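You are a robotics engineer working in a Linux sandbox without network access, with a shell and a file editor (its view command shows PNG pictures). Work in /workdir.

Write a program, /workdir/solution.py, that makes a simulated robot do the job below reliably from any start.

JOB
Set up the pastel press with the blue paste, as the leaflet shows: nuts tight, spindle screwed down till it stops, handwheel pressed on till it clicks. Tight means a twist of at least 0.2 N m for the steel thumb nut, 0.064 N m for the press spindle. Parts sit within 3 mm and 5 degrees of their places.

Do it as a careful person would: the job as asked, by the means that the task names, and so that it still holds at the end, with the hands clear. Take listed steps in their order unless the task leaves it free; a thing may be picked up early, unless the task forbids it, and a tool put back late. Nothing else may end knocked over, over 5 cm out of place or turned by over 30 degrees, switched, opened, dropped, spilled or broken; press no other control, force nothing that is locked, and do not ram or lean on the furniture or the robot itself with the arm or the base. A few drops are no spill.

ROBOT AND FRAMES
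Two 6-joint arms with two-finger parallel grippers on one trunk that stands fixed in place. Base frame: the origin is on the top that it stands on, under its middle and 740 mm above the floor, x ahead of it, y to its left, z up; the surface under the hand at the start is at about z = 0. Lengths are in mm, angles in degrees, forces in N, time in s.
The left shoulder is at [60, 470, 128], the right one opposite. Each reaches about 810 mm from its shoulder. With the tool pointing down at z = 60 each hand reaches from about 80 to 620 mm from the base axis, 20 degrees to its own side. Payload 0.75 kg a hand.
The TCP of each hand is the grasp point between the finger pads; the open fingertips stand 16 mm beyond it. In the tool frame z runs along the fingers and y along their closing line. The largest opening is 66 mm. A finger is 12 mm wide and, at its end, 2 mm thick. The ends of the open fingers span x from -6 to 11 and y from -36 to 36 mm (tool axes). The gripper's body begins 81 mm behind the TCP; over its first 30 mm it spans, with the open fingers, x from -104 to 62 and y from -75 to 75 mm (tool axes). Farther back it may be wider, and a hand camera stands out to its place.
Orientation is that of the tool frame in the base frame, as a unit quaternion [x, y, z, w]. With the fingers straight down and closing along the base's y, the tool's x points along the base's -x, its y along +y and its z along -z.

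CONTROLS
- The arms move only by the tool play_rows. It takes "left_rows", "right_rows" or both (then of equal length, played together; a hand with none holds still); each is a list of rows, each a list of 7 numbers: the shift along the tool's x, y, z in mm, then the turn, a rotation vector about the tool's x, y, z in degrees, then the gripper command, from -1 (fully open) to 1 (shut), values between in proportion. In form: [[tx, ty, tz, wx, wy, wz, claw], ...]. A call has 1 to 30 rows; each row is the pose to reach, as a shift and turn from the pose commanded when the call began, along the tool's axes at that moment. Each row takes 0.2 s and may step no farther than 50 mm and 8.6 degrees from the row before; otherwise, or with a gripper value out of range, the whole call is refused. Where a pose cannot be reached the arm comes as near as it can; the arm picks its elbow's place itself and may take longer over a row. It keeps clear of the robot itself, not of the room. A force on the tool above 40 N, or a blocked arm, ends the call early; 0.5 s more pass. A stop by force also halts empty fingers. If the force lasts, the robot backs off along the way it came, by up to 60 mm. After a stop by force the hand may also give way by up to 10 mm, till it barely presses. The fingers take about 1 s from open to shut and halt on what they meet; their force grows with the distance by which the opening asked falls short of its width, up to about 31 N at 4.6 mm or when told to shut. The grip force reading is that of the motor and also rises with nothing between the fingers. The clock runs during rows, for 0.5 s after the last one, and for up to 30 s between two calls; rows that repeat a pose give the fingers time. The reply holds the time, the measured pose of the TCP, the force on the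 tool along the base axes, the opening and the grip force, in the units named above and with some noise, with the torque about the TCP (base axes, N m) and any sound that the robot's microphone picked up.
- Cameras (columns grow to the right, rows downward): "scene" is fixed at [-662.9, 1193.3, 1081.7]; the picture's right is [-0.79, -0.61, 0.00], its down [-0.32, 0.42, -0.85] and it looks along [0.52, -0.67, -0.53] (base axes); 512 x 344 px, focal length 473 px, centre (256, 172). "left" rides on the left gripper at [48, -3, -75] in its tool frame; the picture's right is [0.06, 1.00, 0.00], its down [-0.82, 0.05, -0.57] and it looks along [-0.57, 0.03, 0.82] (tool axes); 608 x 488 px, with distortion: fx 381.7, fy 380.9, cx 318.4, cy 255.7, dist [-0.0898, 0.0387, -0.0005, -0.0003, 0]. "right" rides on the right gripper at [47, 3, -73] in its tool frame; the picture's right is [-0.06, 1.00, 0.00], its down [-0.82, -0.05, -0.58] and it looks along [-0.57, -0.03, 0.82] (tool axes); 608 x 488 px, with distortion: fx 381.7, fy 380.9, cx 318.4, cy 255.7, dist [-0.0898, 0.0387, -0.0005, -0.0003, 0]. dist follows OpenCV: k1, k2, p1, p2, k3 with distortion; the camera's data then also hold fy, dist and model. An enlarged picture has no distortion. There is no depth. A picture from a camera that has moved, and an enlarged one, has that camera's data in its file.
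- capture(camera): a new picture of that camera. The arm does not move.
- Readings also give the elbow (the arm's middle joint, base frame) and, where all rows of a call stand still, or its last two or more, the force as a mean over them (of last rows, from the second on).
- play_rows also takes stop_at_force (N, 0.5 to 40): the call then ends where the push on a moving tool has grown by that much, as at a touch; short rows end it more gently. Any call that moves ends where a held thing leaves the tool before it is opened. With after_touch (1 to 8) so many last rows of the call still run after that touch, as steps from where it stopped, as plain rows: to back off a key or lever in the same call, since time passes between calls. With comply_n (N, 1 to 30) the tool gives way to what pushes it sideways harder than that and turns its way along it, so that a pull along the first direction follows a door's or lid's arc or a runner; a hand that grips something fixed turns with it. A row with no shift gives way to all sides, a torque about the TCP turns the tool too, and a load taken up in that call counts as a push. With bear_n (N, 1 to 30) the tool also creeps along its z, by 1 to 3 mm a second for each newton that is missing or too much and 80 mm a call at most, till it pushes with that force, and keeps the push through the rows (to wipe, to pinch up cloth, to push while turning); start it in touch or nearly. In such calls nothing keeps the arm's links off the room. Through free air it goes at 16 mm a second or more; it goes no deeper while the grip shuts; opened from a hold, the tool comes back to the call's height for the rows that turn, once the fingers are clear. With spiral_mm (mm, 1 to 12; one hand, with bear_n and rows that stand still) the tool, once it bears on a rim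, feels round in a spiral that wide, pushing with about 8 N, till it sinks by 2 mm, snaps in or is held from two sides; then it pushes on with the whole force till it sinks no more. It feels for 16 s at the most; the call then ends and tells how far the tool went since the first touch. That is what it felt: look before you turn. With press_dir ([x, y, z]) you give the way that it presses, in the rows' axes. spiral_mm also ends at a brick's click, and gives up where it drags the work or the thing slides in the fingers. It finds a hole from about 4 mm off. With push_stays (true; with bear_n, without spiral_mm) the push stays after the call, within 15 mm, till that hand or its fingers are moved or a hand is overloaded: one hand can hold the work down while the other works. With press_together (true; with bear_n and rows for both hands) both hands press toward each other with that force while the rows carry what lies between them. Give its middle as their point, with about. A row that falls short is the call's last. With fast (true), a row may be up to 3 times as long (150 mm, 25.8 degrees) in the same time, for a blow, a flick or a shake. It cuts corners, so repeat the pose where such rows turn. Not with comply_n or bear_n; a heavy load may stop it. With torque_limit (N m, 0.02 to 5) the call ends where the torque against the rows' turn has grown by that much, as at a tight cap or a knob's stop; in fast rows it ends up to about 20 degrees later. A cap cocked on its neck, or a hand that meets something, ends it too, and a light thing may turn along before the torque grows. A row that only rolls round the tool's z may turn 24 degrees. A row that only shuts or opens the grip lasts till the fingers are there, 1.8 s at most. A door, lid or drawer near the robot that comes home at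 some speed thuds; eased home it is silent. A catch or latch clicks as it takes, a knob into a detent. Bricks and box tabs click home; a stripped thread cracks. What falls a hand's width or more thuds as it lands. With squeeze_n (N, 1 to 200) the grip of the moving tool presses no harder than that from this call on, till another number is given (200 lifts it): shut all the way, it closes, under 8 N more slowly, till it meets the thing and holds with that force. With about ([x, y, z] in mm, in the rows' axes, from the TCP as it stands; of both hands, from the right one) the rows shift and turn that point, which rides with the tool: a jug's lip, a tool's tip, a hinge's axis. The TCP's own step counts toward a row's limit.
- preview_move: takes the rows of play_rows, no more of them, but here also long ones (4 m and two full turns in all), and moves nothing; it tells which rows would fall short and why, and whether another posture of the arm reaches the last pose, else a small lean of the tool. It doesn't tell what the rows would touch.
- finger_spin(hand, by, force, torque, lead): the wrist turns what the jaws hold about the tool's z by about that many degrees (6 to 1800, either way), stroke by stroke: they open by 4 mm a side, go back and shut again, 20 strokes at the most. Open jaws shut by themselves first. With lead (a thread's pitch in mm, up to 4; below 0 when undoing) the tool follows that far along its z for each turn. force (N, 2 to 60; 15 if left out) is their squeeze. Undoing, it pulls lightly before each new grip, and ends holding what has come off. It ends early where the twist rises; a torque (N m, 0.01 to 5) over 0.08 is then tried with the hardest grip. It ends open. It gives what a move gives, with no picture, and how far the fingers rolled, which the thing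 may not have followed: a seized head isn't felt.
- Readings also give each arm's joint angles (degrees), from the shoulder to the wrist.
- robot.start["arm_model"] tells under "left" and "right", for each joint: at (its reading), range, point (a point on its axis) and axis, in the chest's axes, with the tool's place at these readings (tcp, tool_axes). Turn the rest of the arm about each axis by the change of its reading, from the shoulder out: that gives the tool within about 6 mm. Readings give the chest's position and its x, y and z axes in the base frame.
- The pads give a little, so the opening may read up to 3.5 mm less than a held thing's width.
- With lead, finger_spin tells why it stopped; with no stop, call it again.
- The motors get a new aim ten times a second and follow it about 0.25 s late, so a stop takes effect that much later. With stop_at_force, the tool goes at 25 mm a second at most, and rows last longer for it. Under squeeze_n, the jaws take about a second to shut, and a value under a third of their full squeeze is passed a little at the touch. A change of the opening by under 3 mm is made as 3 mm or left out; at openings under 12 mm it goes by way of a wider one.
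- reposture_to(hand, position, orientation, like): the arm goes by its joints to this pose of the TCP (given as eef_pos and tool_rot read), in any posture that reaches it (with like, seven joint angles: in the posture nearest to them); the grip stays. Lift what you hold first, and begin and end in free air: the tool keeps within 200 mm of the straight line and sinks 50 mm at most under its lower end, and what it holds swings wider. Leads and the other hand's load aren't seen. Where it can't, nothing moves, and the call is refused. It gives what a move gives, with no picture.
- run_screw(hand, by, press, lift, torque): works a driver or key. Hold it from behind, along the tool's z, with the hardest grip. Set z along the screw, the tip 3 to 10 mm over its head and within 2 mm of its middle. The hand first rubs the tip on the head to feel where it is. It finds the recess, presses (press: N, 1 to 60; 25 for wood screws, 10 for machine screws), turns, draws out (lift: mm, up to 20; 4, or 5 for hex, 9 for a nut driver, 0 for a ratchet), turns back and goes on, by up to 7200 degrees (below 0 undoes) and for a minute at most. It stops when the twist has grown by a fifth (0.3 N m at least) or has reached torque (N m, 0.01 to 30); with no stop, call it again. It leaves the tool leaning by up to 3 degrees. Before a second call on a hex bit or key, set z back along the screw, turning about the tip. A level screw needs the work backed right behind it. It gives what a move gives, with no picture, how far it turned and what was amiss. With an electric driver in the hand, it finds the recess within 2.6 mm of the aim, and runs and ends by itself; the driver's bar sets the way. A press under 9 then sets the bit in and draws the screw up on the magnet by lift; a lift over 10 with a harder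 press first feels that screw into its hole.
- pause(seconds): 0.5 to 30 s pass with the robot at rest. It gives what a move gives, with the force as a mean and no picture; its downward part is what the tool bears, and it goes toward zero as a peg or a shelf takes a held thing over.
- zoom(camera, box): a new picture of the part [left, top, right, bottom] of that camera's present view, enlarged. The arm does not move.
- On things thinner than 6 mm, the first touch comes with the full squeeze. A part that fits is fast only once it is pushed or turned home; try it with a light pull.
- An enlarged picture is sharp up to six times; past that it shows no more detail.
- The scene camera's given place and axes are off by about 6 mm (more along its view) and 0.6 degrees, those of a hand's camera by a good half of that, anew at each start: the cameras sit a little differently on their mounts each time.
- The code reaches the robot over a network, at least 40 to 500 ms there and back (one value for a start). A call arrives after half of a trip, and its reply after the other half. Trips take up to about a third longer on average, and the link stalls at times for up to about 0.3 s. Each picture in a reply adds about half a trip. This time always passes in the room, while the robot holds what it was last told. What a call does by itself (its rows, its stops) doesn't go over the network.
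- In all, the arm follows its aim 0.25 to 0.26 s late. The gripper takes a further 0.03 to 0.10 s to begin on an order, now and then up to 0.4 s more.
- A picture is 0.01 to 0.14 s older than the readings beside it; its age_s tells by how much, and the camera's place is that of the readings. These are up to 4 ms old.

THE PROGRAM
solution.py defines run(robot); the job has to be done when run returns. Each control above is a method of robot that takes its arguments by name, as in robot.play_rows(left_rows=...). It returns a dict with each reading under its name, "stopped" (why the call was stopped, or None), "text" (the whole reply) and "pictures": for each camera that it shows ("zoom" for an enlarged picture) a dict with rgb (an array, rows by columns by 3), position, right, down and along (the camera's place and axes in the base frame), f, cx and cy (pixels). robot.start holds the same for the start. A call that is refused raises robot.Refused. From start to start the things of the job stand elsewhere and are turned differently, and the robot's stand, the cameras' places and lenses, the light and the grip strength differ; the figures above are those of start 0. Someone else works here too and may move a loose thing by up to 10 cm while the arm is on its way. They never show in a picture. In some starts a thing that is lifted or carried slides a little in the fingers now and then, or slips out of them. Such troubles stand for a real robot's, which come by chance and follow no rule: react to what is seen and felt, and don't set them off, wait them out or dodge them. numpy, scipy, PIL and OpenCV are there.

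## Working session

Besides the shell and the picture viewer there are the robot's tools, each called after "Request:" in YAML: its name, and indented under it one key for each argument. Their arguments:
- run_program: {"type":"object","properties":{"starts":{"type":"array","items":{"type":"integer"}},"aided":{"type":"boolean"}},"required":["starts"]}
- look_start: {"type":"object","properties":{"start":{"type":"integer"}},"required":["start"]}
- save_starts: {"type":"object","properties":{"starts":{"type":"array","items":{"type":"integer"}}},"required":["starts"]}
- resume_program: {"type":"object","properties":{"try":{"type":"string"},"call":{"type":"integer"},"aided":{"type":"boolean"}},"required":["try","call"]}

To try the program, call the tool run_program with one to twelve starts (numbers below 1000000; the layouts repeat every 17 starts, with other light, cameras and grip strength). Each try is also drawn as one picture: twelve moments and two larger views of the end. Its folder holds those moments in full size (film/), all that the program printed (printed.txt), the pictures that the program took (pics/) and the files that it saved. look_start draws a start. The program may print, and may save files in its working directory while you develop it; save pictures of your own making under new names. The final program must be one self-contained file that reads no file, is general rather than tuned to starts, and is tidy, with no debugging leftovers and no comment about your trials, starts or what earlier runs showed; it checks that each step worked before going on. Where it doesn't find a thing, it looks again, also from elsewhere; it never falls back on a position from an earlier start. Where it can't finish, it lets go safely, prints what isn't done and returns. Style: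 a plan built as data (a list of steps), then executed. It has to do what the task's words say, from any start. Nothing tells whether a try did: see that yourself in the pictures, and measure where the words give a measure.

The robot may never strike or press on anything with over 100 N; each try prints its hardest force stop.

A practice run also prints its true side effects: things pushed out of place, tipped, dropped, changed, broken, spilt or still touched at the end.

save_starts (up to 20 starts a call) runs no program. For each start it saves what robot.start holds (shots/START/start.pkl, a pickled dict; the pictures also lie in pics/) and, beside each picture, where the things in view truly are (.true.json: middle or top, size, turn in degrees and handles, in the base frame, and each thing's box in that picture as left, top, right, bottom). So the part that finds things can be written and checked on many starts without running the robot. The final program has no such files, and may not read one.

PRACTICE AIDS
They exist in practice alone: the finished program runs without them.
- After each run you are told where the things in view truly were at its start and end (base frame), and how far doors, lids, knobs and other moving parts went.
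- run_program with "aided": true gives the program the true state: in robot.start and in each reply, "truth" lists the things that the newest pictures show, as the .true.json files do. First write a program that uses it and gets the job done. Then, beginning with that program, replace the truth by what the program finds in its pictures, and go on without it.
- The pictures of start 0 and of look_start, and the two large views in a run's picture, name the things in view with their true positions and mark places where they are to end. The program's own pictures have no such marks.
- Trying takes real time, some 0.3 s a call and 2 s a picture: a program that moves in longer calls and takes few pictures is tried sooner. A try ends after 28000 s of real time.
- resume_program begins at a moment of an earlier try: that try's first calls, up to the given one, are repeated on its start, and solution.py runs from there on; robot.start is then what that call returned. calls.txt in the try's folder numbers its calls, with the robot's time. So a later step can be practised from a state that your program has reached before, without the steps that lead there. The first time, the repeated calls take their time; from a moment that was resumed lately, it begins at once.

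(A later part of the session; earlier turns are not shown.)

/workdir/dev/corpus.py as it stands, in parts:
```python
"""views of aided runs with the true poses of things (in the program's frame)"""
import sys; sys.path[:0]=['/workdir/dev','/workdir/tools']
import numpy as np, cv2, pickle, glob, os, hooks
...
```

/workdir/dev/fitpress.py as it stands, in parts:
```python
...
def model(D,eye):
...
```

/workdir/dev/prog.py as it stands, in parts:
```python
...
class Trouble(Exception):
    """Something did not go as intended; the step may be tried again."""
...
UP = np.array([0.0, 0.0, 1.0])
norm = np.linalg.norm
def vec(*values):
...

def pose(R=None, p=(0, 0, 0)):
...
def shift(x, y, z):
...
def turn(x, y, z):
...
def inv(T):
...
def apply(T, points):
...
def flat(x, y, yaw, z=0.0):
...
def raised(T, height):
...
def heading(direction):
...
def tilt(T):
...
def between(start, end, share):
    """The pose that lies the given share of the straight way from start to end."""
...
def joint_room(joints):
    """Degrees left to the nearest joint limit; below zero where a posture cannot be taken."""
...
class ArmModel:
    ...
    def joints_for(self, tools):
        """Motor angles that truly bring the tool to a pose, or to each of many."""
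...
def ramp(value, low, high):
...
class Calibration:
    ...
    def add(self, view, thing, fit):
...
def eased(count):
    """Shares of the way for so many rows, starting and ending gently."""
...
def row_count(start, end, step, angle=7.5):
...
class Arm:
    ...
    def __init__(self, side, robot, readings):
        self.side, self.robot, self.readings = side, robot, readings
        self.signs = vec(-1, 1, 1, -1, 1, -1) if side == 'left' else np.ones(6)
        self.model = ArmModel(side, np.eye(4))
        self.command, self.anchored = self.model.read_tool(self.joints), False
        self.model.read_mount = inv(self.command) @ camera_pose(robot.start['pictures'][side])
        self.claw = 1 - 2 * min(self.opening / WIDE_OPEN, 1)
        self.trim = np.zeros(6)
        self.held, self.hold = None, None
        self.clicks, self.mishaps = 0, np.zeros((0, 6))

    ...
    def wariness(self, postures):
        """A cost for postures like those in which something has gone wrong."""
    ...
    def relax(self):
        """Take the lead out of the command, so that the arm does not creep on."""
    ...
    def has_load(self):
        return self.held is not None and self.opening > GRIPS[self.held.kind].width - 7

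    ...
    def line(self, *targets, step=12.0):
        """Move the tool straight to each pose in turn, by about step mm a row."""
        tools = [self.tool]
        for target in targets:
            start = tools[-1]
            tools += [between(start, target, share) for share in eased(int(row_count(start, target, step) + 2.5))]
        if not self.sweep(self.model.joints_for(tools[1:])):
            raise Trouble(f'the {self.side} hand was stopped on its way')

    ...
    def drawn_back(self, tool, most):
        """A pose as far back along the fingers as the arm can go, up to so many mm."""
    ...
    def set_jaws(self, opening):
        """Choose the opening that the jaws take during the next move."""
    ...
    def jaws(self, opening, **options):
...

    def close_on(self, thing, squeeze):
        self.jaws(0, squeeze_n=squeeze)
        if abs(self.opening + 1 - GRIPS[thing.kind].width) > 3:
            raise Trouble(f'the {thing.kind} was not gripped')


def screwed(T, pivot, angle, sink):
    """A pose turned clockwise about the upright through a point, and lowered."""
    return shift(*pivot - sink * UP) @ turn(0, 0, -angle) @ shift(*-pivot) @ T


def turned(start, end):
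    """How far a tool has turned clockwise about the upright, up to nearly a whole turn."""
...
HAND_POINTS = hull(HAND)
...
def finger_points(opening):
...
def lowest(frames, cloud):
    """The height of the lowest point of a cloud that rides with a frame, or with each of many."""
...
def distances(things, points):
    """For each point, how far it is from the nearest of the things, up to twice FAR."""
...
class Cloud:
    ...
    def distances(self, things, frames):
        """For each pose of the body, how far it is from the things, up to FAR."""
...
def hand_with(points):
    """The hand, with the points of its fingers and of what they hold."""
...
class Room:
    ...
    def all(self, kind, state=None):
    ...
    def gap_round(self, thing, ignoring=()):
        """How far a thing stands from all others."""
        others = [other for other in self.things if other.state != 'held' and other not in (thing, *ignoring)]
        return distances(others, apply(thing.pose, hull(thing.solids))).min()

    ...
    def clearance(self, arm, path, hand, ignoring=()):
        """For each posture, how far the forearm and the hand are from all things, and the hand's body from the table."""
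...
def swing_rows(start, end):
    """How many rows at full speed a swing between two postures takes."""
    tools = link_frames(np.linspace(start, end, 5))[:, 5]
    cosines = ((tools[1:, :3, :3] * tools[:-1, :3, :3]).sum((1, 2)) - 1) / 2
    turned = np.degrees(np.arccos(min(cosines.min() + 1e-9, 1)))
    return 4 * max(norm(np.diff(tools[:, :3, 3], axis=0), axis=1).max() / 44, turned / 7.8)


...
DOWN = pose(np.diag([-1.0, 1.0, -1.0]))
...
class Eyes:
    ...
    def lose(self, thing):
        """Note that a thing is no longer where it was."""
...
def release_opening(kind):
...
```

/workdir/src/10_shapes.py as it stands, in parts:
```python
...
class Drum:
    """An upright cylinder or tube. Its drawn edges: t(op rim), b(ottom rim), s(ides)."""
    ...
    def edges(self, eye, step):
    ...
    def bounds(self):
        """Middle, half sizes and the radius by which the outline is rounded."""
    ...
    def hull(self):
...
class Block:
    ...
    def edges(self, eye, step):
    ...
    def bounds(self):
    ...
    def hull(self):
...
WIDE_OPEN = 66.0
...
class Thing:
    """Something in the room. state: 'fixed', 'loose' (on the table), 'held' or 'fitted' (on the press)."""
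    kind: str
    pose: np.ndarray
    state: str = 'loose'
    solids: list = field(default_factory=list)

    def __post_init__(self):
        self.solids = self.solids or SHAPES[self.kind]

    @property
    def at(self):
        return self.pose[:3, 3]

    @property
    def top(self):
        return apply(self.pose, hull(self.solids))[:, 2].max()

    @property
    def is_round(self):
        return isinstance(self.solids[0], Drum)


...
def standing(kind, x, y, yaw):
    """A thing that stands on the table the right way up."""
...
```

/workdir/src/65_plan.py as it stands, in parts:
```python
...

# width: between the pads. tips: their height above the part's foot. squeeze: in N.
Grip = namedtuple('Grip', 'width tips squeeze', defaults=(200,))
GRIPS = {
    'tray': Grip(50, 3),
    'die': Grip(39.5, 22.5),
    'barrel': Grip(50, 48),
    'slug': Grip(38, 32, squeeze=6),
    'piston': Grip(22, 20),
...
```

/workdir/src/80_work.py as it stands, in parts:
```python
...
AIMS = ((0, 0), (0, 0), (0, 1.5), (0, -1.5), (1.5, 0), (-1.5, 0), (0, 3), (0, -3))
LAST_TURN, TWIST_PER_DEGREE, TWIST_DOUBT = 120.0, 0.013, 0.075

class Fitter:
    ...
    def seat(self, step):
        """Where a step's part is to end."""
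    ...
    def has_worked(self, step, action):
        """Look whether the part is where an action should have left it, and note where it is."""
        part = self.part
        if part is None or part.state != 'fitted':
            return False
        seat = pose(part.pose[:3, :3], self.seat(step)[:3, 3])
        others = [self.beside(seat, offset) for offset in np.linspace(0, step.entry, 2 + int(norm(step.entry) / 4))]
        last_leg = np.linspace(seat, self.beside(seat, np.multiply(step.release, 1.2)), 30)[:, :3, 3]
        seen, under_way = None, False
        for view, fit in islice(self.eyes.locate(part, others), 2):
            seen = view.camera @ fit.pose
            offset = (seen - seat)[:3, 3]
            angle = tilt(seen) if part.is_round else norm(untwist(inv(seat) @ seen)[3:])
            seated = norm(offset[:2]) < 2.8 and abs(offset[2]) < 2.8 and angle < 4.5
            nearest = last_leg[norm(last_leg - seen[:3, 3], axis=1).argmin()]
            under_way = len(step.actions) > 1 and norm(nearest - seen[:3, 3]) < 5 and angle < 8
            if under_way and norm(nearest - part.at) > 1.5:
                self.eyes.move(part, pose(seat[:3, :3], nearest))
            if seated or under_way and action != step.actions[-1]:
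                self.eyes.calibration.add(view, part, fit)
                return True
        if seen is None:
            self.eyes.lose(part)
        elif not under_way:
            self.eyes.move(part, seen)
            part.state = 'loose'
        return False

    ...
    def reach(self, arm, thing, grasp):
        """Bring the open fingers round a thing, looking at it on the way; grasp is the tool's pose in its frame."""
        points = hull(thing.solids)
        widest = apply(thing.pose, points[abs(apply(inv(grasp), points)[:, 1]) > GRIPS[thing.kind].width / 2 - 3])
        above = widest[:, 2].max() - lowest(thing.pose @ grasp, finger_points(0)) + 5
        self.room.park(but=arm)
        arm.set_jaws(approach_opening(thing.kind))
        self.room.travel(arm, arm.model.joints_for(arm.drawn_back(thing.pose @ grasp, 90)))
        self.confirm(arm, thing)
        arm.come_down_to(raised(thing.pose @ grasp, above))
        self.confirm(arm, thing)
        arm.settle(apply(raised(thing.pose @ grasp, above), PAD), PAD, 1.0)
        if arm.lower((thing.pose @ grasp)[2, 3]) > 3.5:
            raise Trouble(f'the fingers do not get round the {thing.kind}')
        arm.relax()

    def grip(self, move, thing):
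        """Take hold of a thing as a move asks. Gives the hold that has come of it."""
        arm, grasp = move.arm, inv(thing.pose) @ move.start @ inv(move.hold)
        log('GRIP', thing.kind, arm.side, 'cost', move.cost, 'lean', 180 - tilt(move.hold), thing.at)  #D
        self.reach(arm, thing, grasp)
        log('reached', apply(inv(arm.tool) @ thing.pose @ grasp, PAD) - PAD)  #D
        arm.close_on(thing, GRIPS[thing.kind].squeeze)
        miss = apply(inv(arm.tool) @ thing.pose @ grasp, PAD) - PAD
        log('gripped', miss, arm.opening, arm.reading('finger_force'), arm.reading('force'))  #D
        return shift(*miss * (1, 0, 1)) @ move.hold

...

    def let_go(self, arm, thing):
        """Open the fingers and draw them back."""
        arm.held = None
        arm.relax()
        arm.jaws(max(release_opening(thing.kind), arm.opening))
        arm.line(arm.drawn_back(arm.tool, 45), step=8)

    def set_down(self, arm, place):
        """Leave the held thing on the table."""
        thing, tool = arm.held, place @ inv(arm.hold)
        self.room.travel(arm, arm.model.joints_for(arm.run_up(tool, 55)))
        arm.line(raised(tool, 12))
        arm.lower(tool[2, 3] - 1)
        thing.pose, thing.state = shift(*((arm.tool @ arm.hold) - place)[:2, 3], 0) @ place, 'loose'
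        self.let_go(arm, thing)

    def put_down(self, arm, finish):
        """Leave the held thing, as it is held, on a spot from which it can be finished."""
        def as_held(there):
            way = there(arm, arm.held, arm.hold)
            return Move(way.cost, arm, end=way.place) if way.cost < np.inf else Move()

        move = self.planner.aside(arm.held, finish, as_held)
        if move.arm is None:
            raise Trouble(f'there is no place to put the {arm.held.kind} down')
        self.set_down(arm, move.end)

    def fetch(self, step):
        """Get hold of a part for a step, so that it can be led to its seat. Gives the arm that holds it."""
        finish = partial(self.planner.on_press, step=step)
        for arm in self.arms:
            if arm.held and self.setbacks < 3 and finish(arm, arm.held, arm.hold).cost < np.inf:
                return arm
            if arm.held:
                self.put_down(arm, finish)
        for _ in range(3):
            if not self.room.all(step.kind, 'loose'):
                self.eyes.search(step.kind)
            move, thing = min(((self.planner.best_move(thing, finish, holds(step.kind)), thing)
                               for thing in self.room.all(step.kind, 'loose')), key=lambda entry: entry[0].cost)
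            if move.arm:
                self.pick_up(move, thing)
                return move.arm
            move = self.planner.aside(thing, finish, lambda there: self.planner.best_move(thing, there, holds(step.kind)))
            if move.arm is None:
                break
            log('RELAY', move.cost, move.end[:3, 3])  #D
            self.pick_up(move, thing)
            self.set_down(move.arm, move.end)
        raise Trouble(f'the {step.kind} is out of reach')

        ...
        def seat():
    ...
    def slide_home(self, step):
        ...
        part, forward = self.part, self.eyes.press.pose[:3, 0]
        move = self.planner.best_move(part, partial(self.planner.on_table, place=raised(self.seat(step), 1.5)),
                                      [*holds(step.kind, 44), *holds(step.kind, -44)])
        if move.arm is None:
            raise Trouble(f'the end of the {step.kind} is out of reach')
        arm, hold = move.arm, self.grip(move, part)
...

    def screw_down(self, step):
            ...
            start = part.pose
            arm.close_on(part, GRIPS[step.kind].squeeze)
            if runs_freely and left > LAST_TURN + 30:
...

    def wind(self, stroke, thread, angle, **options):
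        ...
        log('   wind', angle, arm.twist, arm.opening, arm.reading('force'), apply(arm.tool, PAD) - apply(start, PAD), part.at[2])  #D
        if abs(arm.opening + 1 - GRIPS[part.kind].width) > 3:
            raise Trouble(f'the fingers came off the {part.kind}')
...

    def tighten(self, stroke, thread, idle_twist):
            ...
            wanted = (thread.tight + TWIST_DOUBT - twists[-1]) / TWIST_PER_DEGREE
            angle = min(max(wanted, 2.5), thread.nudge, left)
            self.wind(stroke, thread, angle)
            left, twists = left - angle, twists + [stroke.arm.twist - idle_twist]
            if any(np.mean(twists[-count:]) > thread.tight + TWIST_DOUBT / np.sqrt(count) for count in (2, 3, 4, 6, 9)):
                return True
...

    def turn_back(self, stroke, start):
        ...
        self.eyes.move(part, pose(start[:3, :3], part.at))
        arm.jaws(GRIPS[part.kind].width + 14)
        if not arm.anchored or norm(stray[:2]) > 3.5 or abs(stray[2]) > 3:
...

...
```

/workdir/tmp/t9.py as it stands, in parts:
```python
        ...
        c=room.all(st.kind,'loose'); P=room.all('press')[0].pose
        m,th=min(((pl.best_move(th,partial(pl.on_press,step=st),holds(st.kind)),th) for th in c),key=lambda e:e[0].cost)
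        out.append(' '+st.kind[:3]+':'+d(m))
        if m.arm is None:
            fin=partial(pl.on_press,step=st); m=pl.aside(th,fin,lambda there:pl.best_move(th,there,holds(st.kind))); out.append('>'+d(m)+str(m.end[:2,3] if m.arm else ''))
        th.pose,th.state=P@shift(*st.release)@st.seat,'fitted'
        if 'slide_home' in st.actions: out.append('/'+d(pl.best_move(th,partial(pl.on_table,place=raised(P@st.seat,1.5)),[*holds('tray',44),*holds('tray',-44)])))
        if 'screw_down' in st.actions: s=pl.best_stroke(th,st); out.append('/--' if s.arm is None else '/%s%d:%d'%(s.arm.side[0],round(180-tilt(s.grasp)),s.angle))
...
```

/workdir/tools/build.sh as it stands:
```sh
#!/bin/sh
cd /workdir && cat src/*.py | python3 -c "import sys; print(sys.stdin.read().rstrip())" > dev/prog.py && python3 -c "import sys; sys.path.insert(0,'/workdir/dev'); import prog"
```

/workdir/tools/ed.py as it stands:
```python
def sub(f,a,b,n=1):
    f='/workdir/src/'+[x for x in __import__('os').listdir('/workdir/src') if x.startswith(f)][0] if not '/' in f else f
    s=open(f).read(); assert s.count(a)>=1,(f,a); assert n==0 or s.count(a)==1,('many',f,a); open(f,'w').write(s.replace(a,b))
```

```bash
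cd /workdir && python3 - <<'E'
import sys; sys.path.insert(0,'/workdir/tools')
from ed import sub
s=open('src/65_plan.py').read()
a=s.index("# width: between the pads.")
s=s[:a]+'''# How high above its foot the fingertips hold each part, and the squeeze in N of those that are soft.
TIPS = {'tray': 3, 'die': 22.5, 'barrel': 48, 'slug': 32, 'piston': 20, 'yoke': 3, 'nut': 5, 'spindle': 45,
        'handwheel': 3.5}
SQUEEZES = {'slug': 6}

# tight: the least twist in N m.
Thread = namedtuple('Thread', 'pitch tight')
THREADS = {'nut': Thread(1.25, 0.2), 'spindle': Thread(1.75, 0.064)}


'''
open('src/65_plan.py','w').write(s)

s=open('src/10_shapes.py').read()
s+='''# The tilts at which each part can come to rest when it has fallen over.
FALLEN_TILTS = {'tray': (180,), 'die': (40, 90, 117, 180), 'barrel': (90,), 'slug': (90,), 'piston': (90, 121, 180),
                'yoke': (90, 180), 'nut': (90, 180), 'spindle': (79,), 'handwheel': (90, 180)}


def resting(kind, x, y, attitude):
    """A thing that touches the table in the given attitude, with its middle over a point."""
    thing = Thing(kind, attitude)
    thing.pose = shift(x - thing.middle[0], y - thing.middle[1], -thing.points[:, 2].min()) @ attitude
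    return thing


def ways_to_lie(thing):
    """Copies of a standing thing in all the attitudes in which it might lie at that place."""
    yaw = heading(thing.pose[:, 0])
    if thing.is_round:
        attitudes = [turn(0, 0, yaw) @ turn(0, angle, 0) for angle in (0, *FALLEN_TILTS[thing.kind])
                     for yaw in range(0, 360, 20 if angle % 180 else 360)]
    else:
        attitudes = [turn(0, 0, yaw + half) @ turn(angle, 0, 0) for angle in (0, *FALLEN_TILTS[thing.kind])
                     for half in (0, 180)]
    return [resting(thing.kind, *thing.at[:2], attitude) for attitude in attitudes]


'''
open('src/10_shapes.py','w').write(s)
sub('10','''    @property
    def top(self):
        return apply(self.pose, hull(self.solids))[:, 2].max()
''','''    @property
    def points(self):
        return apply(self.pose, hull(self.solids))

    @property
    def middle(self):
        """The middle of its widest piece."""
        return apply(self.pose, self.solids[0].bounds()[0])
''')
sub('55',"distances(others, apply(thing.pose, hull(thing.solids)))","distances(others, thing.points)")
sub('55','''    return 4 * max(norm(np.diff(tools[:, :3, 3], axis=0), axis=1).max() / 44, turned / 7.8)''','''    return max(norm(np.diff(tools[:, :3, 3], axis=0), axis=1).max() / 11, angle / 1.95, abs(end - start)[1] / 2.8)''')
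sub('55',"    turned = np.degrees(","    angle = np.degrees(")
# arm
sub('50',"self.held, self.hold = None, None","self.held, self.hold, self.shut_at = None, None, 0.0")
sub('50',"self.opening > GRIPS[self.held.kind].width - 7","self.opening > self.shut_at - 6")
sub('50','''    def close_on(self, thing, squeeze):
        self.jaws(0, squeeze_n=squeeze)
        if abs(self.opening + 1 - GRIPS[thing.kind].width) > 3:
''','''    def close_on(self, thing, width):
        self.jaws(0, squeeze_n=SQUEEZES.get(thing.kind, 200))
        self.shut_at = self.opening
        if abs(self.opening + 1 - width) > 3:
''')
sub('50','''        """Move the tool straight to each pose in turn, by about step mm a row."""
        tools = [self.tool]
        for target in targets:
            start = tools[-1]
            tools += [between(start, target, share) for share in eased(int(row_count(start, target, step) + 2.5))]
''','''        """Move the tool straight to each pose in turn, by about step mm a row, and so that the shoulder keeps up."""
        tools = [self.tool]
        for target in targets:
            start = tools[-1]
            count = max(row_count(start, target, step), np.ptp(self.model.joints_for([start, target])[:, 1]))
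            tools += [between(start, target, share) for share in eased(int(count + 2.5))]
''')
E
cat > src/70_reach.py <<'E'
# ---------------------------------------------------------------- choosing hand and grip

PAD, FINGERTIP = vec(1, 0, 10), vec(3.7, 0, 16.3)
LEANS = (0, 10, -10, 20, -20, 32, -32, 45, -45, 58, -58)
Way = namedtuple('Way', 'cost place', defaults=(np.inf, None))
Move = namedtuple('Move', 'cost arm hold start end', defaults=(np.inf, None, None, None, None))
Stroke = namedtuple('Stroke', 'cost arm grasp angle', defaults=(np.inf, None, None, 0))


def leaning(lean):
    """The pose of a tool that leans about its closing line, with its pads round the origin."""
    return turn(0, lean, 0) @ DOWN @ shift(*-PAD)


def holds(kind, along=0.0):
    """The ways to hold a part for fitting, so far along it, each as a cost and the part's pose in the tool's frame."""
    tools = [shift(along, 0, 0) @ leaning(lean) for lean in LEANS]
    return [(abs(lean) / 2, inv(raised(tool, TIPS[kind] - lowest(tool, finger_points(0)))))
            for lean, tool in zip(LEANS, tools)]


def rim_holds(thing):
    """The ways to hold a fallen part by its widest piece, in the same form."""
    axis = heading(thing.pose[:, 2 if thing.is_round else 0])
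    tools = [shift(*thing.middle) @ turn(0, 0, axis + half) @ leaning(lean)
             for half in (0, 180) for lean in (0, 25, -25, 42, -42, 52, -52)]
    floor = thing.points[:, 2].min() + 2.5
    return [(0, inv(raised(tool, max(floor - lowest(tool, finger_points(0)), 0))) @ thing.pose) for tool in tools]


def grip_width(thing, hold):
    """How wide a thing is between the pads."""
    tips = lowest(inv(hold), finger_points(0))
    return np.ptp(apply(hold, hull([solid for solid in thing.solids if solid.z1 > tips] or thing.solids))[:, 1])


def approach_opening(thing, hold):
    return min(max(grip_width(thing, hold) + 16, np.ptp(apply(hold, hull(thing.solids))[:, 1]) + 8), WIDE_OPEN)


def alike(thing, place):
    """All the poses in which a thing fills the same space as at the given one."""
    return np.array([place @ turn(0, 0, yaw) for yaw in range(0, 360, 12 if thing.is_round else 180)])


def rocked(thing, place, angle):
    """The pose of a long thing that is tipped about one of its long lower edges."""
    edge = shift(0, -np.sign(angle) * thing.solids[0].bounds()[1][1], 0)
    return place @ edge @ turn(angle, 0, 0) @ inv(edge)


class Planner:
    """Chooses the hand, the hold and the turn of a part with which both ends of a move are within easy reach."""

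    def __init__(self, room):
        self.room = room

    def easiest(self, arm, thing, places, paths, fingers, extra_costs=0):
        """The best of several poses of a thing, given for each the poses that the tool has to pass."""
        joints = arm.model.joints_for(np.stack(paths, 1))
        slack = joint_room(joints).min(1)
        costs = (40 * ramp(slack, 16, 0) ** 2 + 30 * ramp(joints[:, 0, 2], 50, 28) + arm.wariness(joints[:, 0])
                 + abs(joints[:, 0, 3:] - (0, 75, 0)) @ (0.04, 0.04, 0.01) + extra_costs)
        costs[(slack < 2) | (np.ptp(joints, axis=1).max(1) > 70)] = np.inf
        costs[(lowest(paths[0], fingers) < 1.5) | (lowest(paths[0], HAND_POINTS) < 4)] = np.inf
        best, hand = Way(), hand_with(fingers)
        for index in np.argsort(costs):
            if costs[index] >= best.cost:
                break
            gap = self.room.clearance(arm, joints[index], hand, (thing, *self.room.arms)).min()
            cost = costs[index] + 70 * ramp(gap, 18, 0) ** 2
            if gap > 2 and cost < best.cost:
                best = Way(cost, places[index])
        return best

    def from_above(self, arm, thing, hold, places, extra_costs):
        """The best of several poses of a thing to come down to, and to rise from."""
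        paths = [raised(places @ inv(hold), up) @ shift(0, 0, -back)
                 for up, back in ((0, 0), (20, 0), (50, 0), (25, 45), (0, 90))]
        return self.easiest(arm, thing, places, paths, finger_points(approach_opening(thing, hold)), extra_costs)

    def on_table(self, arm, thing, hold, place, rocks=(0,)):
        """The easiest way to take a thing from a place, or to leave it there; the jaws may rock it by some angles."""
        places = np.vstack([alike(thing, rocked(thing, place, angle)) for angle in rocks])
        slope = abs((places @ inv(hold))[:, 2, 1])
        return self.from_above(arm, thing, hold, places, np.where(slope < 0.4, 280 * slope, np.inf))

    def on_spot(self, arm, thing, hold, spot):
        """The easiest way to leave a thing on a free spot: upright, or else so nearly that it rights itself."""
        axis = np.cross(UP, hold[2, :3])
        angles = (0, 20, 35, 50, 60, 68, 80) if norm(axis) > 0.3 else (0,)
        tilted = np.array([resting(thing.kind, 0, 0, turn(*angle * axis / max(norm(axis), 0.3))).pose for angle in angles])
        tools = tilted @ inv(hold)
        falls = np.maximum(2.5 - lowest(tools, finger_points(approach_opening(thing, hold))),
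                           9 - lowest(tools, HAND_POINTS)).clip(min=0)
        costs = np.where(falls < 15, np.add(angles, 3 * falls), np.inf)
        places = [flat(*spot, yaw, fall) @ place for place, fall in zip(tilted, falls) for yaw in range(0, 360, 15)]
        return self.from_above(arm, thing, hold, np.array(places), costs.repeat(24))

    def on_press(self, arm, thing, hold, step):
        """The easiest way to lead a part to its seat."""
        press = self.room.all('press')[0].pose
        places = alike(thing, press @ step.seat)
        paths = [shift(*press[:3, :3] @ offset) @ places @ inv(hold)
                 for offset in (step.release, np.add(step.release, step.entry) / 2, step.entry + 20 * UP)]
        fingers = finger_points(grip_width(thing, hold) + 9)
        return self.easiest(arm, thing, places, paths + [paths[0] @ shift(0, 0, -35)], fingers[fingers[:, 2] < 5])

    def best_move(self, thing, choice, finish):
        """The best move of a thing, with a choice of holds, to where finish(arm, thing, hold) finds a way."""
        best, rocks = Move(), (0,) if thing.is_round or tilt(thing.pose) > 3 else (0, 6, -6, 12, -12, 20, -20)
        for cost, hold in choice:
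            for arm in self.room.arms:
                end = finish(arm, thing, hold) if cost < best.cost else Way()
                begin = self.on_table(arm, thing, hold, thing.pose, rocks) if cost + end.cost < best.cost else Way()
                if cost + begin.cost + end.cost < best.cost:
                    best = Move(cost + begin.cost + end.cost, arm, hold, begin.place, end.place)
        return best

    def free_spots(self, thing):
        """Spots on the table with room for a thing, first those between it and the press."""
        press = self.room.all('press')[0]
        space = [Drum(norm(thing.points - thing.middle, axis=1).max(), 0, 40)]
        grid = [vec(x, y) for x in range(100, 520, 45) for y in range(-360, 361, 45)]
        for spot in sorted(grid, key=lambda spot: norm(spot - thing.at[:2]) + norm(spot - press.at[:2])):
            if self.room.gap_round(Thing('space', shift(*spot, 0), 'loose', space), (thing,)) > 25:
                yield spot

    def aside(self, thing, first_move, finish):
        """The move, as first_move finds it for a way to end, that brings a thing to where it can be finished from."""
        moves = []
        for spot in self.free_spots(thing):
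            move = first_move(partial(self.on_spot, spot=spot))
            if move.arm:
                then = self.best_move(standing(thing.kind, *spot, heading(move.end[:, 0])), holds(thing.kind), finish)
                moves += [move._replace(cost=move.cost + then.cost)] * bool(then.arm)
            if len(moves) == 4:
                break
        return min(moves, key=lambda move: move.cost, default=Move())

    def best_stroke(self, thing, step):
        """The arm, first grasp and angle of the strokes that screw a part down soonest."""
        best = Stroke()
        for cost, hold in holds(thing.kind):
            if cost >= best.cost:
                break
            fingers = finger_points(approach_opening(thing, hold))
            hand = hand_with(fingers[fingers[:, 2] < 5])
            grasps = np.array([turn(0, 0, -yaw) @ inv(hold) for yaw in range(0, 720, 10)])
            for arm in self.room.arms:
                low, high = (arm.model.joints_for(raised(thing.pose, up) @ grasps)
                             for up in (step.seat[2, 3] - thing.at[2], 22))
                free = (joint_room(low) > 8) & (joint_room(high) > 3)
                free[free] = self.room.clearance(arm, low[free], hand, (thing, *self.room.arms)) > 5
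                length, wary = 0, cost + arm.wariness(low).max() / 3
                for i in range(1, len(grasps)):
                    length = length + 1 if free[i - 1:i + 1].all() and abs(low[i] - low[i - 1]).max() < 25 else 0
                    if length >= 5 and wary + 400 / length < best.cost:
                        best = Stroke(wary + 400 / length, arm, grasps[i - length], 10 * length)
        return best

    def best_push(self, thing):
        """The arm and grasp with which the shut fingers bear most squarely on top of a part."""
        moves = []
        for lean in LEANS[:7]:
            hold = inv(shift(0, 0, np.ptp(thing.points[:, 2])) @ turn(0, lean, 0) @ DOWN @ shift(*-FINGERTIP))
            places = alike(thing, thing.pose)
            for arm in self.room.arms:
                way = self.easiest(arm, thing, places, [raised(places, up) @ inv(hold) for up in (0, 30)],
                                   finger_points(0))
                moves.append(Move(abs(lean) + way.cost + norm(arm.tool[:3, 3] - thing.at) / 60, arm, hold, way.place))
        return min(moves, key=lambda move: move.cost)


E
python3 - <<'E'
import sys; sys.path.insert(0,'/workdir/tools')
from ed import sub
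sub('80','''        points = hull(thing.solids)
        widest = apply(thing.pose, points[abs(apply(inv(grasp), points)[:, 1]) > GRIPS[thing.kind].width / 2 - 3])
''','''        hold = inv(grasp)
        widest = thing.points[abs(apply(hold, hull(thing.solids))[:, 1]) > grip_width(thing, hold) / 2 - 3]
''')
sub('80',"arm.set_jaws(approach_opening(thing.kind))","arm.set_jaws(approach_opening(thing, hold))")
sub('80',"arm.close_on(thing, GRIPS[thing.kind].squeeze)","arm.close_on(thing, grip_width(thing, move.hold))")
sub('80','''    def let_go(self, arm, thing):
        """Open the fingers and draw them back."""
        arm.held = None
        arm.relax()
        arm.jaws(max(release_opening(thing.kind), arm.opening))
        arm.line(arm.drawn_back(arm.tool, 45), step=8)

''','')
sub('50','''            raise Trouble(f'the {thing.kind} was not gripped')
''','''            raise Trouble(f'the {thing.kind} was not gripped')

    def let_go(self):
        """Open the fingers and draw them back."""
        self.held = None
        self.relax()
        self.jaws(max(self.shut_at + 10, self.opening))
        self.line(self.drawn_back(self.tool, 45), step=8)
''')
import re
s=open('src/80_work.py').read()
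s=re.sub(r"self\.let_go\(arm, [a-z.]+\)","arm.let_go()",s)
open('src/80_work.py','w').write(s)
sub('80','''        thing.pose, thing.state = shift(*((arm.tool @ arm.hold) - place)[:2, 3], 0) @ place, 'loose'
        arm.let_go()
''','''        thing.pose, thing.state = shift(*(arm.tool - tool)[:2, 3], 0) @ place, 'loose'
        arm.let_go()
        if tilt(place) > 1 or place[2, 3] > 1:
            self.eyes.lose(thing)
''')
sub('80',"self.planner.aside(arm.held, finish, as_held)","self.planner.aside(arm.held, as_held, finish)")
sub('80',"self.planner.best_move(thing, finish, holds(step.kind)), thing)","self.planner.best_move(thing, holds(step.kind), finish), thing)")
sub('80','''            move = self.planner.aside(thing, finish, lambda there: self.planner.best_move(thing, there, holds(step.kind)))
''','''            choice = holds(step.kind) if tilt(thing.pose) < 20 else rim_holds(thing)
            move = self.planner.aside(thing, partial(self.planner.best_move, thing, choice), finish)
''')
sub('80',"log('RELAY', move.cost, move.end[:3, 3])","log('RELAY', move.cost, move.end[:3, 3], 'tilt', tilt(thing.pose), '->', tilt(move.end))")
sub('80',"        for _ in range(3):\n            if not self.room.all(step.kind","        for _ in range(4):\n            if not self.room.all(step.kind")
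sub('80','''        move = self.planner.best_move(part, partial(self.planner.on_table, place=raised(self.seat(step), 1.5)),
                                      [*holds(step.kind, 44), *holds(step.kind, -44)])
''','''        move = self.planner.best_move(part, holds(step.kind, 44) + holds(step.kind, -44),
                                      partial(self.planner.on_table, place=raised(self.seat(step), 1.5)))
''')
sub('80',"arm.close_on(part, GRIPS[step.kind].squeeze)","arm.close_on(part, grip_width(part, inv(stroke.grasp)))")
sub('80',"if abs(arm.opening + 1 - GRIPS[part.kind].width) > 3:","if arm.opening < arm.shut_at - 3:")
sub('80',"arm.jaws(GRIPS[part.kind].width + 14)","arm.jaws(arm.shut_at + 15)")
sub('80',"120.0, 0.013, 0.075","120.0, 0.02, 0.09")
sub('80',"angle = min(max(wanted, 2.5), thread.nudge, left)","angle = min(max(wanted, 2.5), 5 * len(twists), left)")
sub('80',"for count in (2, 3, 4, 6, 9))","for count in range(1, 10))")
sub('80',"np.multiply(step.release, 1.2)), 30)","step.release), 40)")
sub('80',"norm(nearest - part.at) > 1.5:","norm(nearest - part.at) > 2:")
s=open('tmp/t9.py').read()
s=s.replace("pl.best_move(th,partial(pl.on_press,step=st),holds(st.kind))","pl.best_move(th,holds(st.kind),partial(pl.on_press,step=st))")
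s=s.replace("pl.aside(th,fin,lambda there:pl.best_move(th,there,holds(st.kind)))","pl.aside(th,partial(pl.best_move,th,holds(st.kind)),fin)")
s=s.replace("pl.best_move(th,partial(pl.on_table,place=raised(P@st.seat,1.5)),[*holds('tray',44),*holds('tray',-44)])","pl.best_move(th,holds('tray',44)+holds('tray',-44),partial(pl.on_table,place=raised(P@st.seat,1.5)))")
open('tmp/t9.py','w').write(s)
E
sh tools/build.sh; grep -n "GRIPS\|release_opening\|\.top\b" src/*.py; python3 tmp/t9.py 14 5 6 7
```

```text
14 (360, -100)  tra:r20 c53/r0 c40 die:r0 c20 bar:l-58 c85 slu:l-45 c32 pis:l-45 c39 yok:r0 c34 nut:r0 c0/r0:310 nut:r-10 c6/r10:170 spi:r0 c1/r0:260 han:r0 c2/r0 c32 4.7s
5 (310, 0)  tra:l20 c18/l0 c40 die:l0 c20 bar:r10 c24 slu:l-10 c6 pis:l-10 c6 yok:r20 c36 nut:r-10 c5/r0:260 nut:l0 c0/l0:260 spi:r-20 c11/l20:130 han:l-20 c10/l-20 c57 6.7s
6 (360, 100)  tra:l0 c6/l0 c40 die:l0 c20 bar:l10 c13 slu:l20 c19 pis:l0 c1 yok:r-45 c28 nut:l-10 c6/l10:170 nut:l0 c0/l0:310 spi:r45 c27/l0:260 han:l-32 c18/l0 c32 3.9s
7 (260, -150)  tra:r0 c31/r0 c42 die:r0 c20 bar:r-58 c49 slu:r-32 c22 pis:l-58 c44 yok:r0 c1 nut:r0 c1/r0:320 nut:r32 c18/r0:320 spi:r0 c1/r0:320 han:r0 c1/r0 c27 9.2s
```

```bash
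cd /workdir && ls && wc -l src/*.py && cat src/00_head.py src/10_shapes.py
```

```text
dev
pics
runs
shots
solution.py
src
start0
tmp
tools
   93 src/00_head.py
  243 src/10_shapes.py
  130 src/20_kin.py
  204 src/30_view.py
   78 src/40_calib.py
  237 src/50_arm.py
  174 src/55_room.py
  281 src/60_eyes.py
   33 src/65_plan.py
  174 src/70_reach.py
  350 src/80_work.py
 1997 total
"""Set up the pastel press with the blue paste, in the leaflet's order.

The arms' readings are off by degrees, so both arms are first calibrated on the press itself.
Every part is then found by colour, measured by fitting its outline, and put in place by the
steps listed in PLAN. Lengths are in mm, angles in degrees, poses are 4 x 4 matrices.
"""
from collections import namedtuple
from contextlib import suppress
from copy import copy
from dataclasses import dataclass, field
from functools import lru_cache, partial
from itertools import islice

import cv2
import numpy as np
from scipy.linalg import block_diag
from scipy.sparse.csgraph import dijkstra
from scipy.spatial.transform import Rotation


from hooks import log, show, checkpoint  #D
class Trouble(Exception):
    """Something did not go as intended; the step may be tried again."""


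# ---------------------------------------------------------------- geometry

UP = np.array([0.0, 0.0, 1.0])
norm = np.linalg.norm


def vec(*values):
    return np.array(values, float)


def pose(R=None, p=(0, 0, 0)):
    T = np.eye(4)
    T[:3, 3] = p
    if R is not None:
        T[:3, :3] = R
    return T


def shift(x, y, z):
    return pose(None, (x, y, z))


def turn(x, y, z):
    return pose(cv2.Rodrigues(np.radians(vec(x, y, z)))[0])


def twist(x):
    return shift(*x[:3]) @ turn(*x[3:])


def untwist(T):
    return np.r_[T[:3, 3], Rotation.from_matrix(T[:3, :3]).as_rotvec(degrees=True)]


def inv(T):
    return pose(T[:3, :3].T, -T[:3, :3].T @ T[:3, 3])


def apply(T, points):
    return np.asarray(points, float) @ T[:3, :3].T + T[:3, 3]


def flat(x, y, yaw, z=0.0):
    return shift(x, y, z) @ turn(0, 0, yaw)


def raised(T, height):
    return shift(0, 0, height) @ T


def heading(direction):
    return np.degrees(np.arctan2(direction[1], direction[0]))


def tilt(T):
    return np.degrees(np.arccos(np.clip(T[2, 2], -1, 1)))


def in_own_axes(T):
    """The matrix that takes a twist from the room's axes to those of a pose."""
    return np.kron(np.eye(2), T[:3, :3].T)


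def between(start, end, share):
    """The pose that lies the given share of the straight way from start to end."""
    return start @ twist(untwist(inv(start) @ end) * share)


# ---------------------------------------------------------------- shapes

def edge_line(a, b, step):
    a, b = np.asarray(a, float), np.asarray(b, float)
    n = max(2, int(norm(b - a) / step))
    return a + ((np.arange(n) + 0.5) / n)[:, None] * (b - a), np.tile((b - a) / norm(b - a), (n, 1))


def edge_circle(x, y, r, z, step):
    a = np.linspace(0, 2 * np.pi, max(12, int(2 * np.pi * r / step)), endpoint=False)
    return np.c_[x + r * np.cos(a), y + r * np.sin(a), z + 0 * a], np.c_[-np.sin(a), np.cos(a), 0 * a]


def crosses(planes, points, rays):
    """Which of the stretches points .. points + rays pass through the convex body n . p < d."""
    rate = rays @ planes[:, :3].T
    at = (planes[:, 3] - points @ planes[:, :3].T) / np.where(abs(rate) < 1e-9, 1e-9, rate)
    return np.where(rate <= -1e-9, at, 0).max(1, initial=0) < np.where(rate > -1e-9, at, 1).min(1, initial=1)


@dataclass(frozen=True)
class Drum:
    """An upright cylinder or tube. Its drawn edges: t(op rim), b(ottom rim), s(ides)."""
    r: float
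    z0: float
    z1: float
    drawn: str = 'tbs'
    x: float = 0.0
    y: float = 0.0
    bore: float = 0.0

    def edges(self, eye, step):
        lines = [edge_circle(self.x, self.y, self.r, z, step)
                 for letter, z in (('t', self.z1), ('b', self.z0)) if letter in self.drawn]
        away = eye[:2] - (self.x, self.y)
        if 's' in self.drawn and norm(away) > self.r * 1.05:
            for sign in (1, -1):
                a = np.arctan2(away[1], away[0]) + sign * np.arccos(self.r / norm(away))
                x, y = self.x + self.r * np.cos(a), self.y + self.r * np.sin(a)
                lean = norm(away) / norm(eye - (self.x, self.y, self.z1))
                lines.append(edge_line((x, y, self.z0), (x, y, self.z1), step / lean))
        return lines

    def hides(self, points, rays):
        if self.z1 - self.z0 < 0.7:
            return np.zeros(len(points), bool)
        off = points[:, :2] - (self.x, self.y)
        a, b = (rays[:, :2] ** 2).sum(1) + 1e-9, (off * rays[:, :2]).sum(1)
        root = np.sqrt(np.maximum(b * b - a * ((off ** 2).sum(1) - (self.r - 0.3) ** 2), 0))
        ends = (vec(self.z0 + 0.3, self.z1 - 0.3) - points[:, 2:]) / (rays[:, 2:] + 1e-9)
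        enter = np.maximum((-b - root) / a, ends.min(1)).clip(min=0)
        leave = np.minimum((-b + root) / a, ends.max(1)).clip(max=1)
        if self.bore:
            return (enter < leave) & (norm([off + t[:, None] * rays[:, :2] for t in (enter, leave)], axis=2).max(0) > self.bore)
        return enter < leave

    def bounds(self):
        """Middle, half sizes and the radius by which the outline is rounded."""
        return vec(self.x, self.y, (self.z0 + self.z1) / 2), vec(0, 0, (self.z1 - self.z0) / 2), self.r

    def hull(self):
        levels = np.linspace(self.z0, self.z1, 2 + int((self.z1 - self.z0) / 7))
        rims = [edge_circle(self.x, self.y, self.r, z, 10)[0] for z in levels]
        return np.vstack(rims + [(self.x, self.y, z) for z in levels])


@dataclass(frozen=True)
class Block:
    """A box. Its drawn edges: t(op), b(ottom), s(ides), or the o(utline) of a box with rounded edges."""
    x0: float
    x1: float
    y0: float
    y1: float
    z0: float
    z1: float
    drawn: str = 'tbs'

    def corners(self):
        return np.array([(self.x0, self.y0), (self.x1, self.y0), (self.x1, self.y1), (self.x0, self.y1)], float)

    def edges(self, eye, step):
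        lines = []
        for a, b in zip(self.corners(), np.roll(self.corners(), -1, 0)):
            along = (b - a) / norm(b - a)
            if 's' in self.drawn:
                lines.append(edge_line((*a, self.z0), (*a, self.z1), step))
            levels = [vec(0, 0, z) for letter, z in (('t', self.z1), ('b', self.z0)) if letter in self.drawn]
            if 'o' in self.drawn:
                out, r = vec(along[1], -along[0]), 1.5
                before = (eye[:2] - a) @ out
                grazing = vec(eye[2], -before) / np.hypot(eye[2], before)
                levels.append(vec(*out * r * (grazing[0] - 1), (r if before > -r else self.z1 - r) + r * grazing[1]))
            lines += [edge_line(vec(*a + 3 * along, 0) + level, vec(*b - 3 * along, 0) + level, step)
                      for level in levels]
        return lines

    def hides(self, points, rays):
        reach = vec(self.x1, self.y1, self.z1, -self.x0, -self.y0, -self.z0) - 0.3
        return crosses(np.c_[np.r_[np.eye(3), -np.eye(3)], reach], points, rays)

    def bounds(self):
        low, high = vec(self.x0, self.y0, self.z0), vec(self.x1, self.y1, self.z1)
        return (low + high) / 2, (high - low) / 2, 0.0

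    def hull(self):
        middle, half, _ = self.bounds()
        grid = np.stack(np.meshgrid(*(np.linspace(-1, 1, 2 + int(size / 6)) for size in half)), -1).reshape(-1, 3)
        return middle + half * grid[abs(grid).max(1) == 1]


@dataclass(frozen=True)
class Finger:
    """One finger in the tool frame, at the given opening."""
    opening: float
    sign: int

    def edges(self, eye, step):
        ends = (((7.6, -0.12, 16.3), (-0.2, -0.12, 16.3)), ((9.0, 2.92, 14.3), (13.1, 11.44, -5.7)),
                ((-1.96, 0.08, 14.3), (-15.68, 3.92, -23.7)))
        return [edge_line(*(np.add(pair, (0, self.opening / 2, 0)) * (1, self.sign, 1)), 1.0) for pair in ends]

    def hides(self, points, rays):
        planes = np.array([(0, 0, 1, 17.2), (1, 0, 0.25, 13.5), (-1, 0, 0.361, 8.1), (0, -1, -0.1, -0.8),
                           (0, 1, 0.43, 10.0), (0, 0, -1, 60)])
        mirror = (1, self.sign, 1)
        return crosses(planes, points * mirror - (0, self.opening / 2, 0), rays * mirror)

    def hull(self):
        return np.array([(x, self.sign * (self.opening / 2 + y), z) for z in (16, 10, 3, -5, -14, -24, -35, -46, -56, -66)
                         for x in np.linspace(max(0.361 * z - 8, -27), min(13.5 - 0.25 * z, 27), 3 if z > -20 else 5)
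                         for y in np.linspace(0, min(9.7 - 0.4 * z, 30), 2 if z > -20 else 4)])


def ring(r, z, x=0.0, y=0.0):
    return Drum(r, z, z, 't', x, y)


def hull(solids):
    """Points all over the surface of some solids."""
    return np.vstack([solid.hull() for solid in solids])


WIDE_OPEN = 66.0
POST_Y, SHOULDER_Z, STUD_Z = 58.0, 156.0, 184.0

SHAPES = {
    'press': [Block(-90, 50.1, -95.1, 95.1, 0, 7.8, 'o'), Block(-38, 38, -73, 73, 0, 41, ''),
              Block(-40, 40, -75, 75, 40, 49.5, 't'), ring(11.4, 49.5),
              *[Drum(7.9, 49.5, SHOULDER_Z, 'ts', 0, y) for y in (-POST_Y, POST_Y)],
              *[Drum(3.8, SHOULDER_Z, STUD_Z - 3, 's', 0, y) for y in (-POST_Y, POST_Y)],
              *[Drum(3, STUD_Z - 3, STUD_Z, '', 0, y) for y in (-POST_Y, POST_Y)],
              *[ring(4.15, 8.1, x, y) for x in (-78.1, 38.5) for y in (-84.2, 84.2)]],
    'tray': [Block(-55.1, 55.1, -25.5, 25.5, 0, 15.3, 't')],
    'die': [Drum(10.85, 0, 12, 's'), Drum(25, 12, 20), Drum(19.8, 20, 30), Drum(18, 30, 32, 't'), ring(11, 32)],
    'barrel': [Drum(24.93, 1, 69.25, bore=20.25), Drum(24, 0, 70, '', bore=20.25), ring(20.25, 70)],
    'slug': [Drum(19, 3, 43), Drum(16, 0, 46, 't')],
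    'piston': [Drum(19.75, 2, 16.5, 'bs'), Drum(19.1, 0, 17.3, 't'), Drum(11, 17.3, 31, 'bs'), Drum(10, 31, 32.2, 't')],
    'yoke': [Block(-74.9, 74.9, -16.9, 16.9, 0.4, 13.8), Drum(13.95, 14.7, 21.4), ring(6.65, 22.2),
             ring(4.7, 14, -POST_Y), ring(4.7, 14, POST_Y)],
    'nut': [Drum(13.2, 4.5, 14, 'b'), Drum(8, 0, 4.5, ''), Drum(12.93, 14, 15, 't'), ring(4.3, 15)],
    'spindle': [Drum(13.8, 47.2, 60, 'bs'), Drum(4.5, 0, 8, 'b'), Drum(6, 8, 47, 's'), Drum(13.45, 60, 60.7, 't'),
                Drum(5, 60.7, 71.5, 'bs'), Drum(3.5, 71.5, 72.7, 't')],
    'handwheel': [Drum(28.3, 4, 16.1), Drum(12, 0, 18, '')],
    'holder': [Block(-25, 25, -25, 25, 0, 32), ring(6.7, 32)],
    'leaflet': [Block(0, 285, -213, 213, -120, 0)],
}


@dataclass(eq=False)
class Thing:
    """Something in the room. state: 'fixed', 'loose' (on the table), 'held' or 'fitted' (on the press)."""
    kind: str
    pose: np.ndarray
    state: str = 'loose'
    solids: list = field(default_factory=list)

    def __post_init__(self):
        self.solids = self.solids or SHAPES[self.kind]

    @property
    def at(self):
        return self.pose[:3, 3]

    @property
    def points(self):
        return apply(self.pose, hull(self.solids))

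    @property
    def middle(self):
        """The middle of its widest piece."""
        return apply(self.pose, self.solids[0].bounds()[0])

    @property
    def is_round(self):
        return isinstance(self.solids[0], Drum)


# The face by which each thing is found from above: a rectangle of half sizes x, y, grown by a radius.
Face = namedtuple('Face', 'colour height x y radius hole')
FACES = {
    'leaflet': Face('table', 0, 8, 210, 0, 0),
    'holder': Face('wood', 32, 25, 25, 0, 0),
    'tray': Face('plain', 8, 53, 24, 0, 0),
    'die': Face('brass', 20, 0, 0, 25, 0),
    'barrel': Face('grey', 70, 0, 0, 24.6, 20.2),
    'slug': Face('blue', 35, 0, 0, 19, 0),
    'piston': Face('grey', 19, 0, 0, 19.5, 0),
    'yoke': Face('red', 14, 75, 17, 0, 0),
    'nut': Face('grey', 15, 0, 0, 13, 4.3),
    'spindle': Face('grey', 60, 0, 0, 13.5, 0),
    'handwheel': Face('black', 14, 0, 0, 28.6, 0),
}


def standing(kind, x, y, yaw):
    """A thing that stands on the table the right way up."""
    return Thing(kind, flat(x, y, yaw) @ (shift(-10, 0, 0) @ turn(0, -70, 0) if kind == 'leaflet' else np.eye(4)))


# The tilts at which each part can come to rest when it has fallen over.
FALLEN_TILTS = {'tray': (180,), 'die': (40, 90, 117, 180), 'barrel': (90,), 'slug': (90,), 'piston': (90, 121, 180),
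                'yoke': (90, 180), 'nut': (90, 180), 'spindle': (79,), 'handwheel': (90, 180)}


def resting(kind, x, y, attitude):
    """A thing that touches the table in the given attitude, with its middle over a point."""
    thing = Thing(kind, attitude)
    thing.pose = shift(x - thing.middle[0], y - thing.middle[1], -thing.points[:, 2].min()) @ attitude
    return thing


def ways_to_lie(thing):
    """Copies of a standing thing in all the attitudes in which it might lie at that place."""
    yaw = heading(thing.pose[:, 0])
    if thing.is_round:
        attitudes = [turn(0, 0, yaw) @ turn(0, angle, 0) for angle in (0, *FALLEN_TILTS[thing.kind])
                     for yaw in range(0, 360, 20 if angle % 180 else 360)]
    else:
        attitudes = [turn(0, 0, yaw + half) @ turn(angle, 0, 0) for angle in (0, *FALLEN_TILTS[thing.kind])
                     for half in (0, 180)]
    return [resting(thing.kind, *thing.at[:2], attitude) for attitude in attitudes]
```

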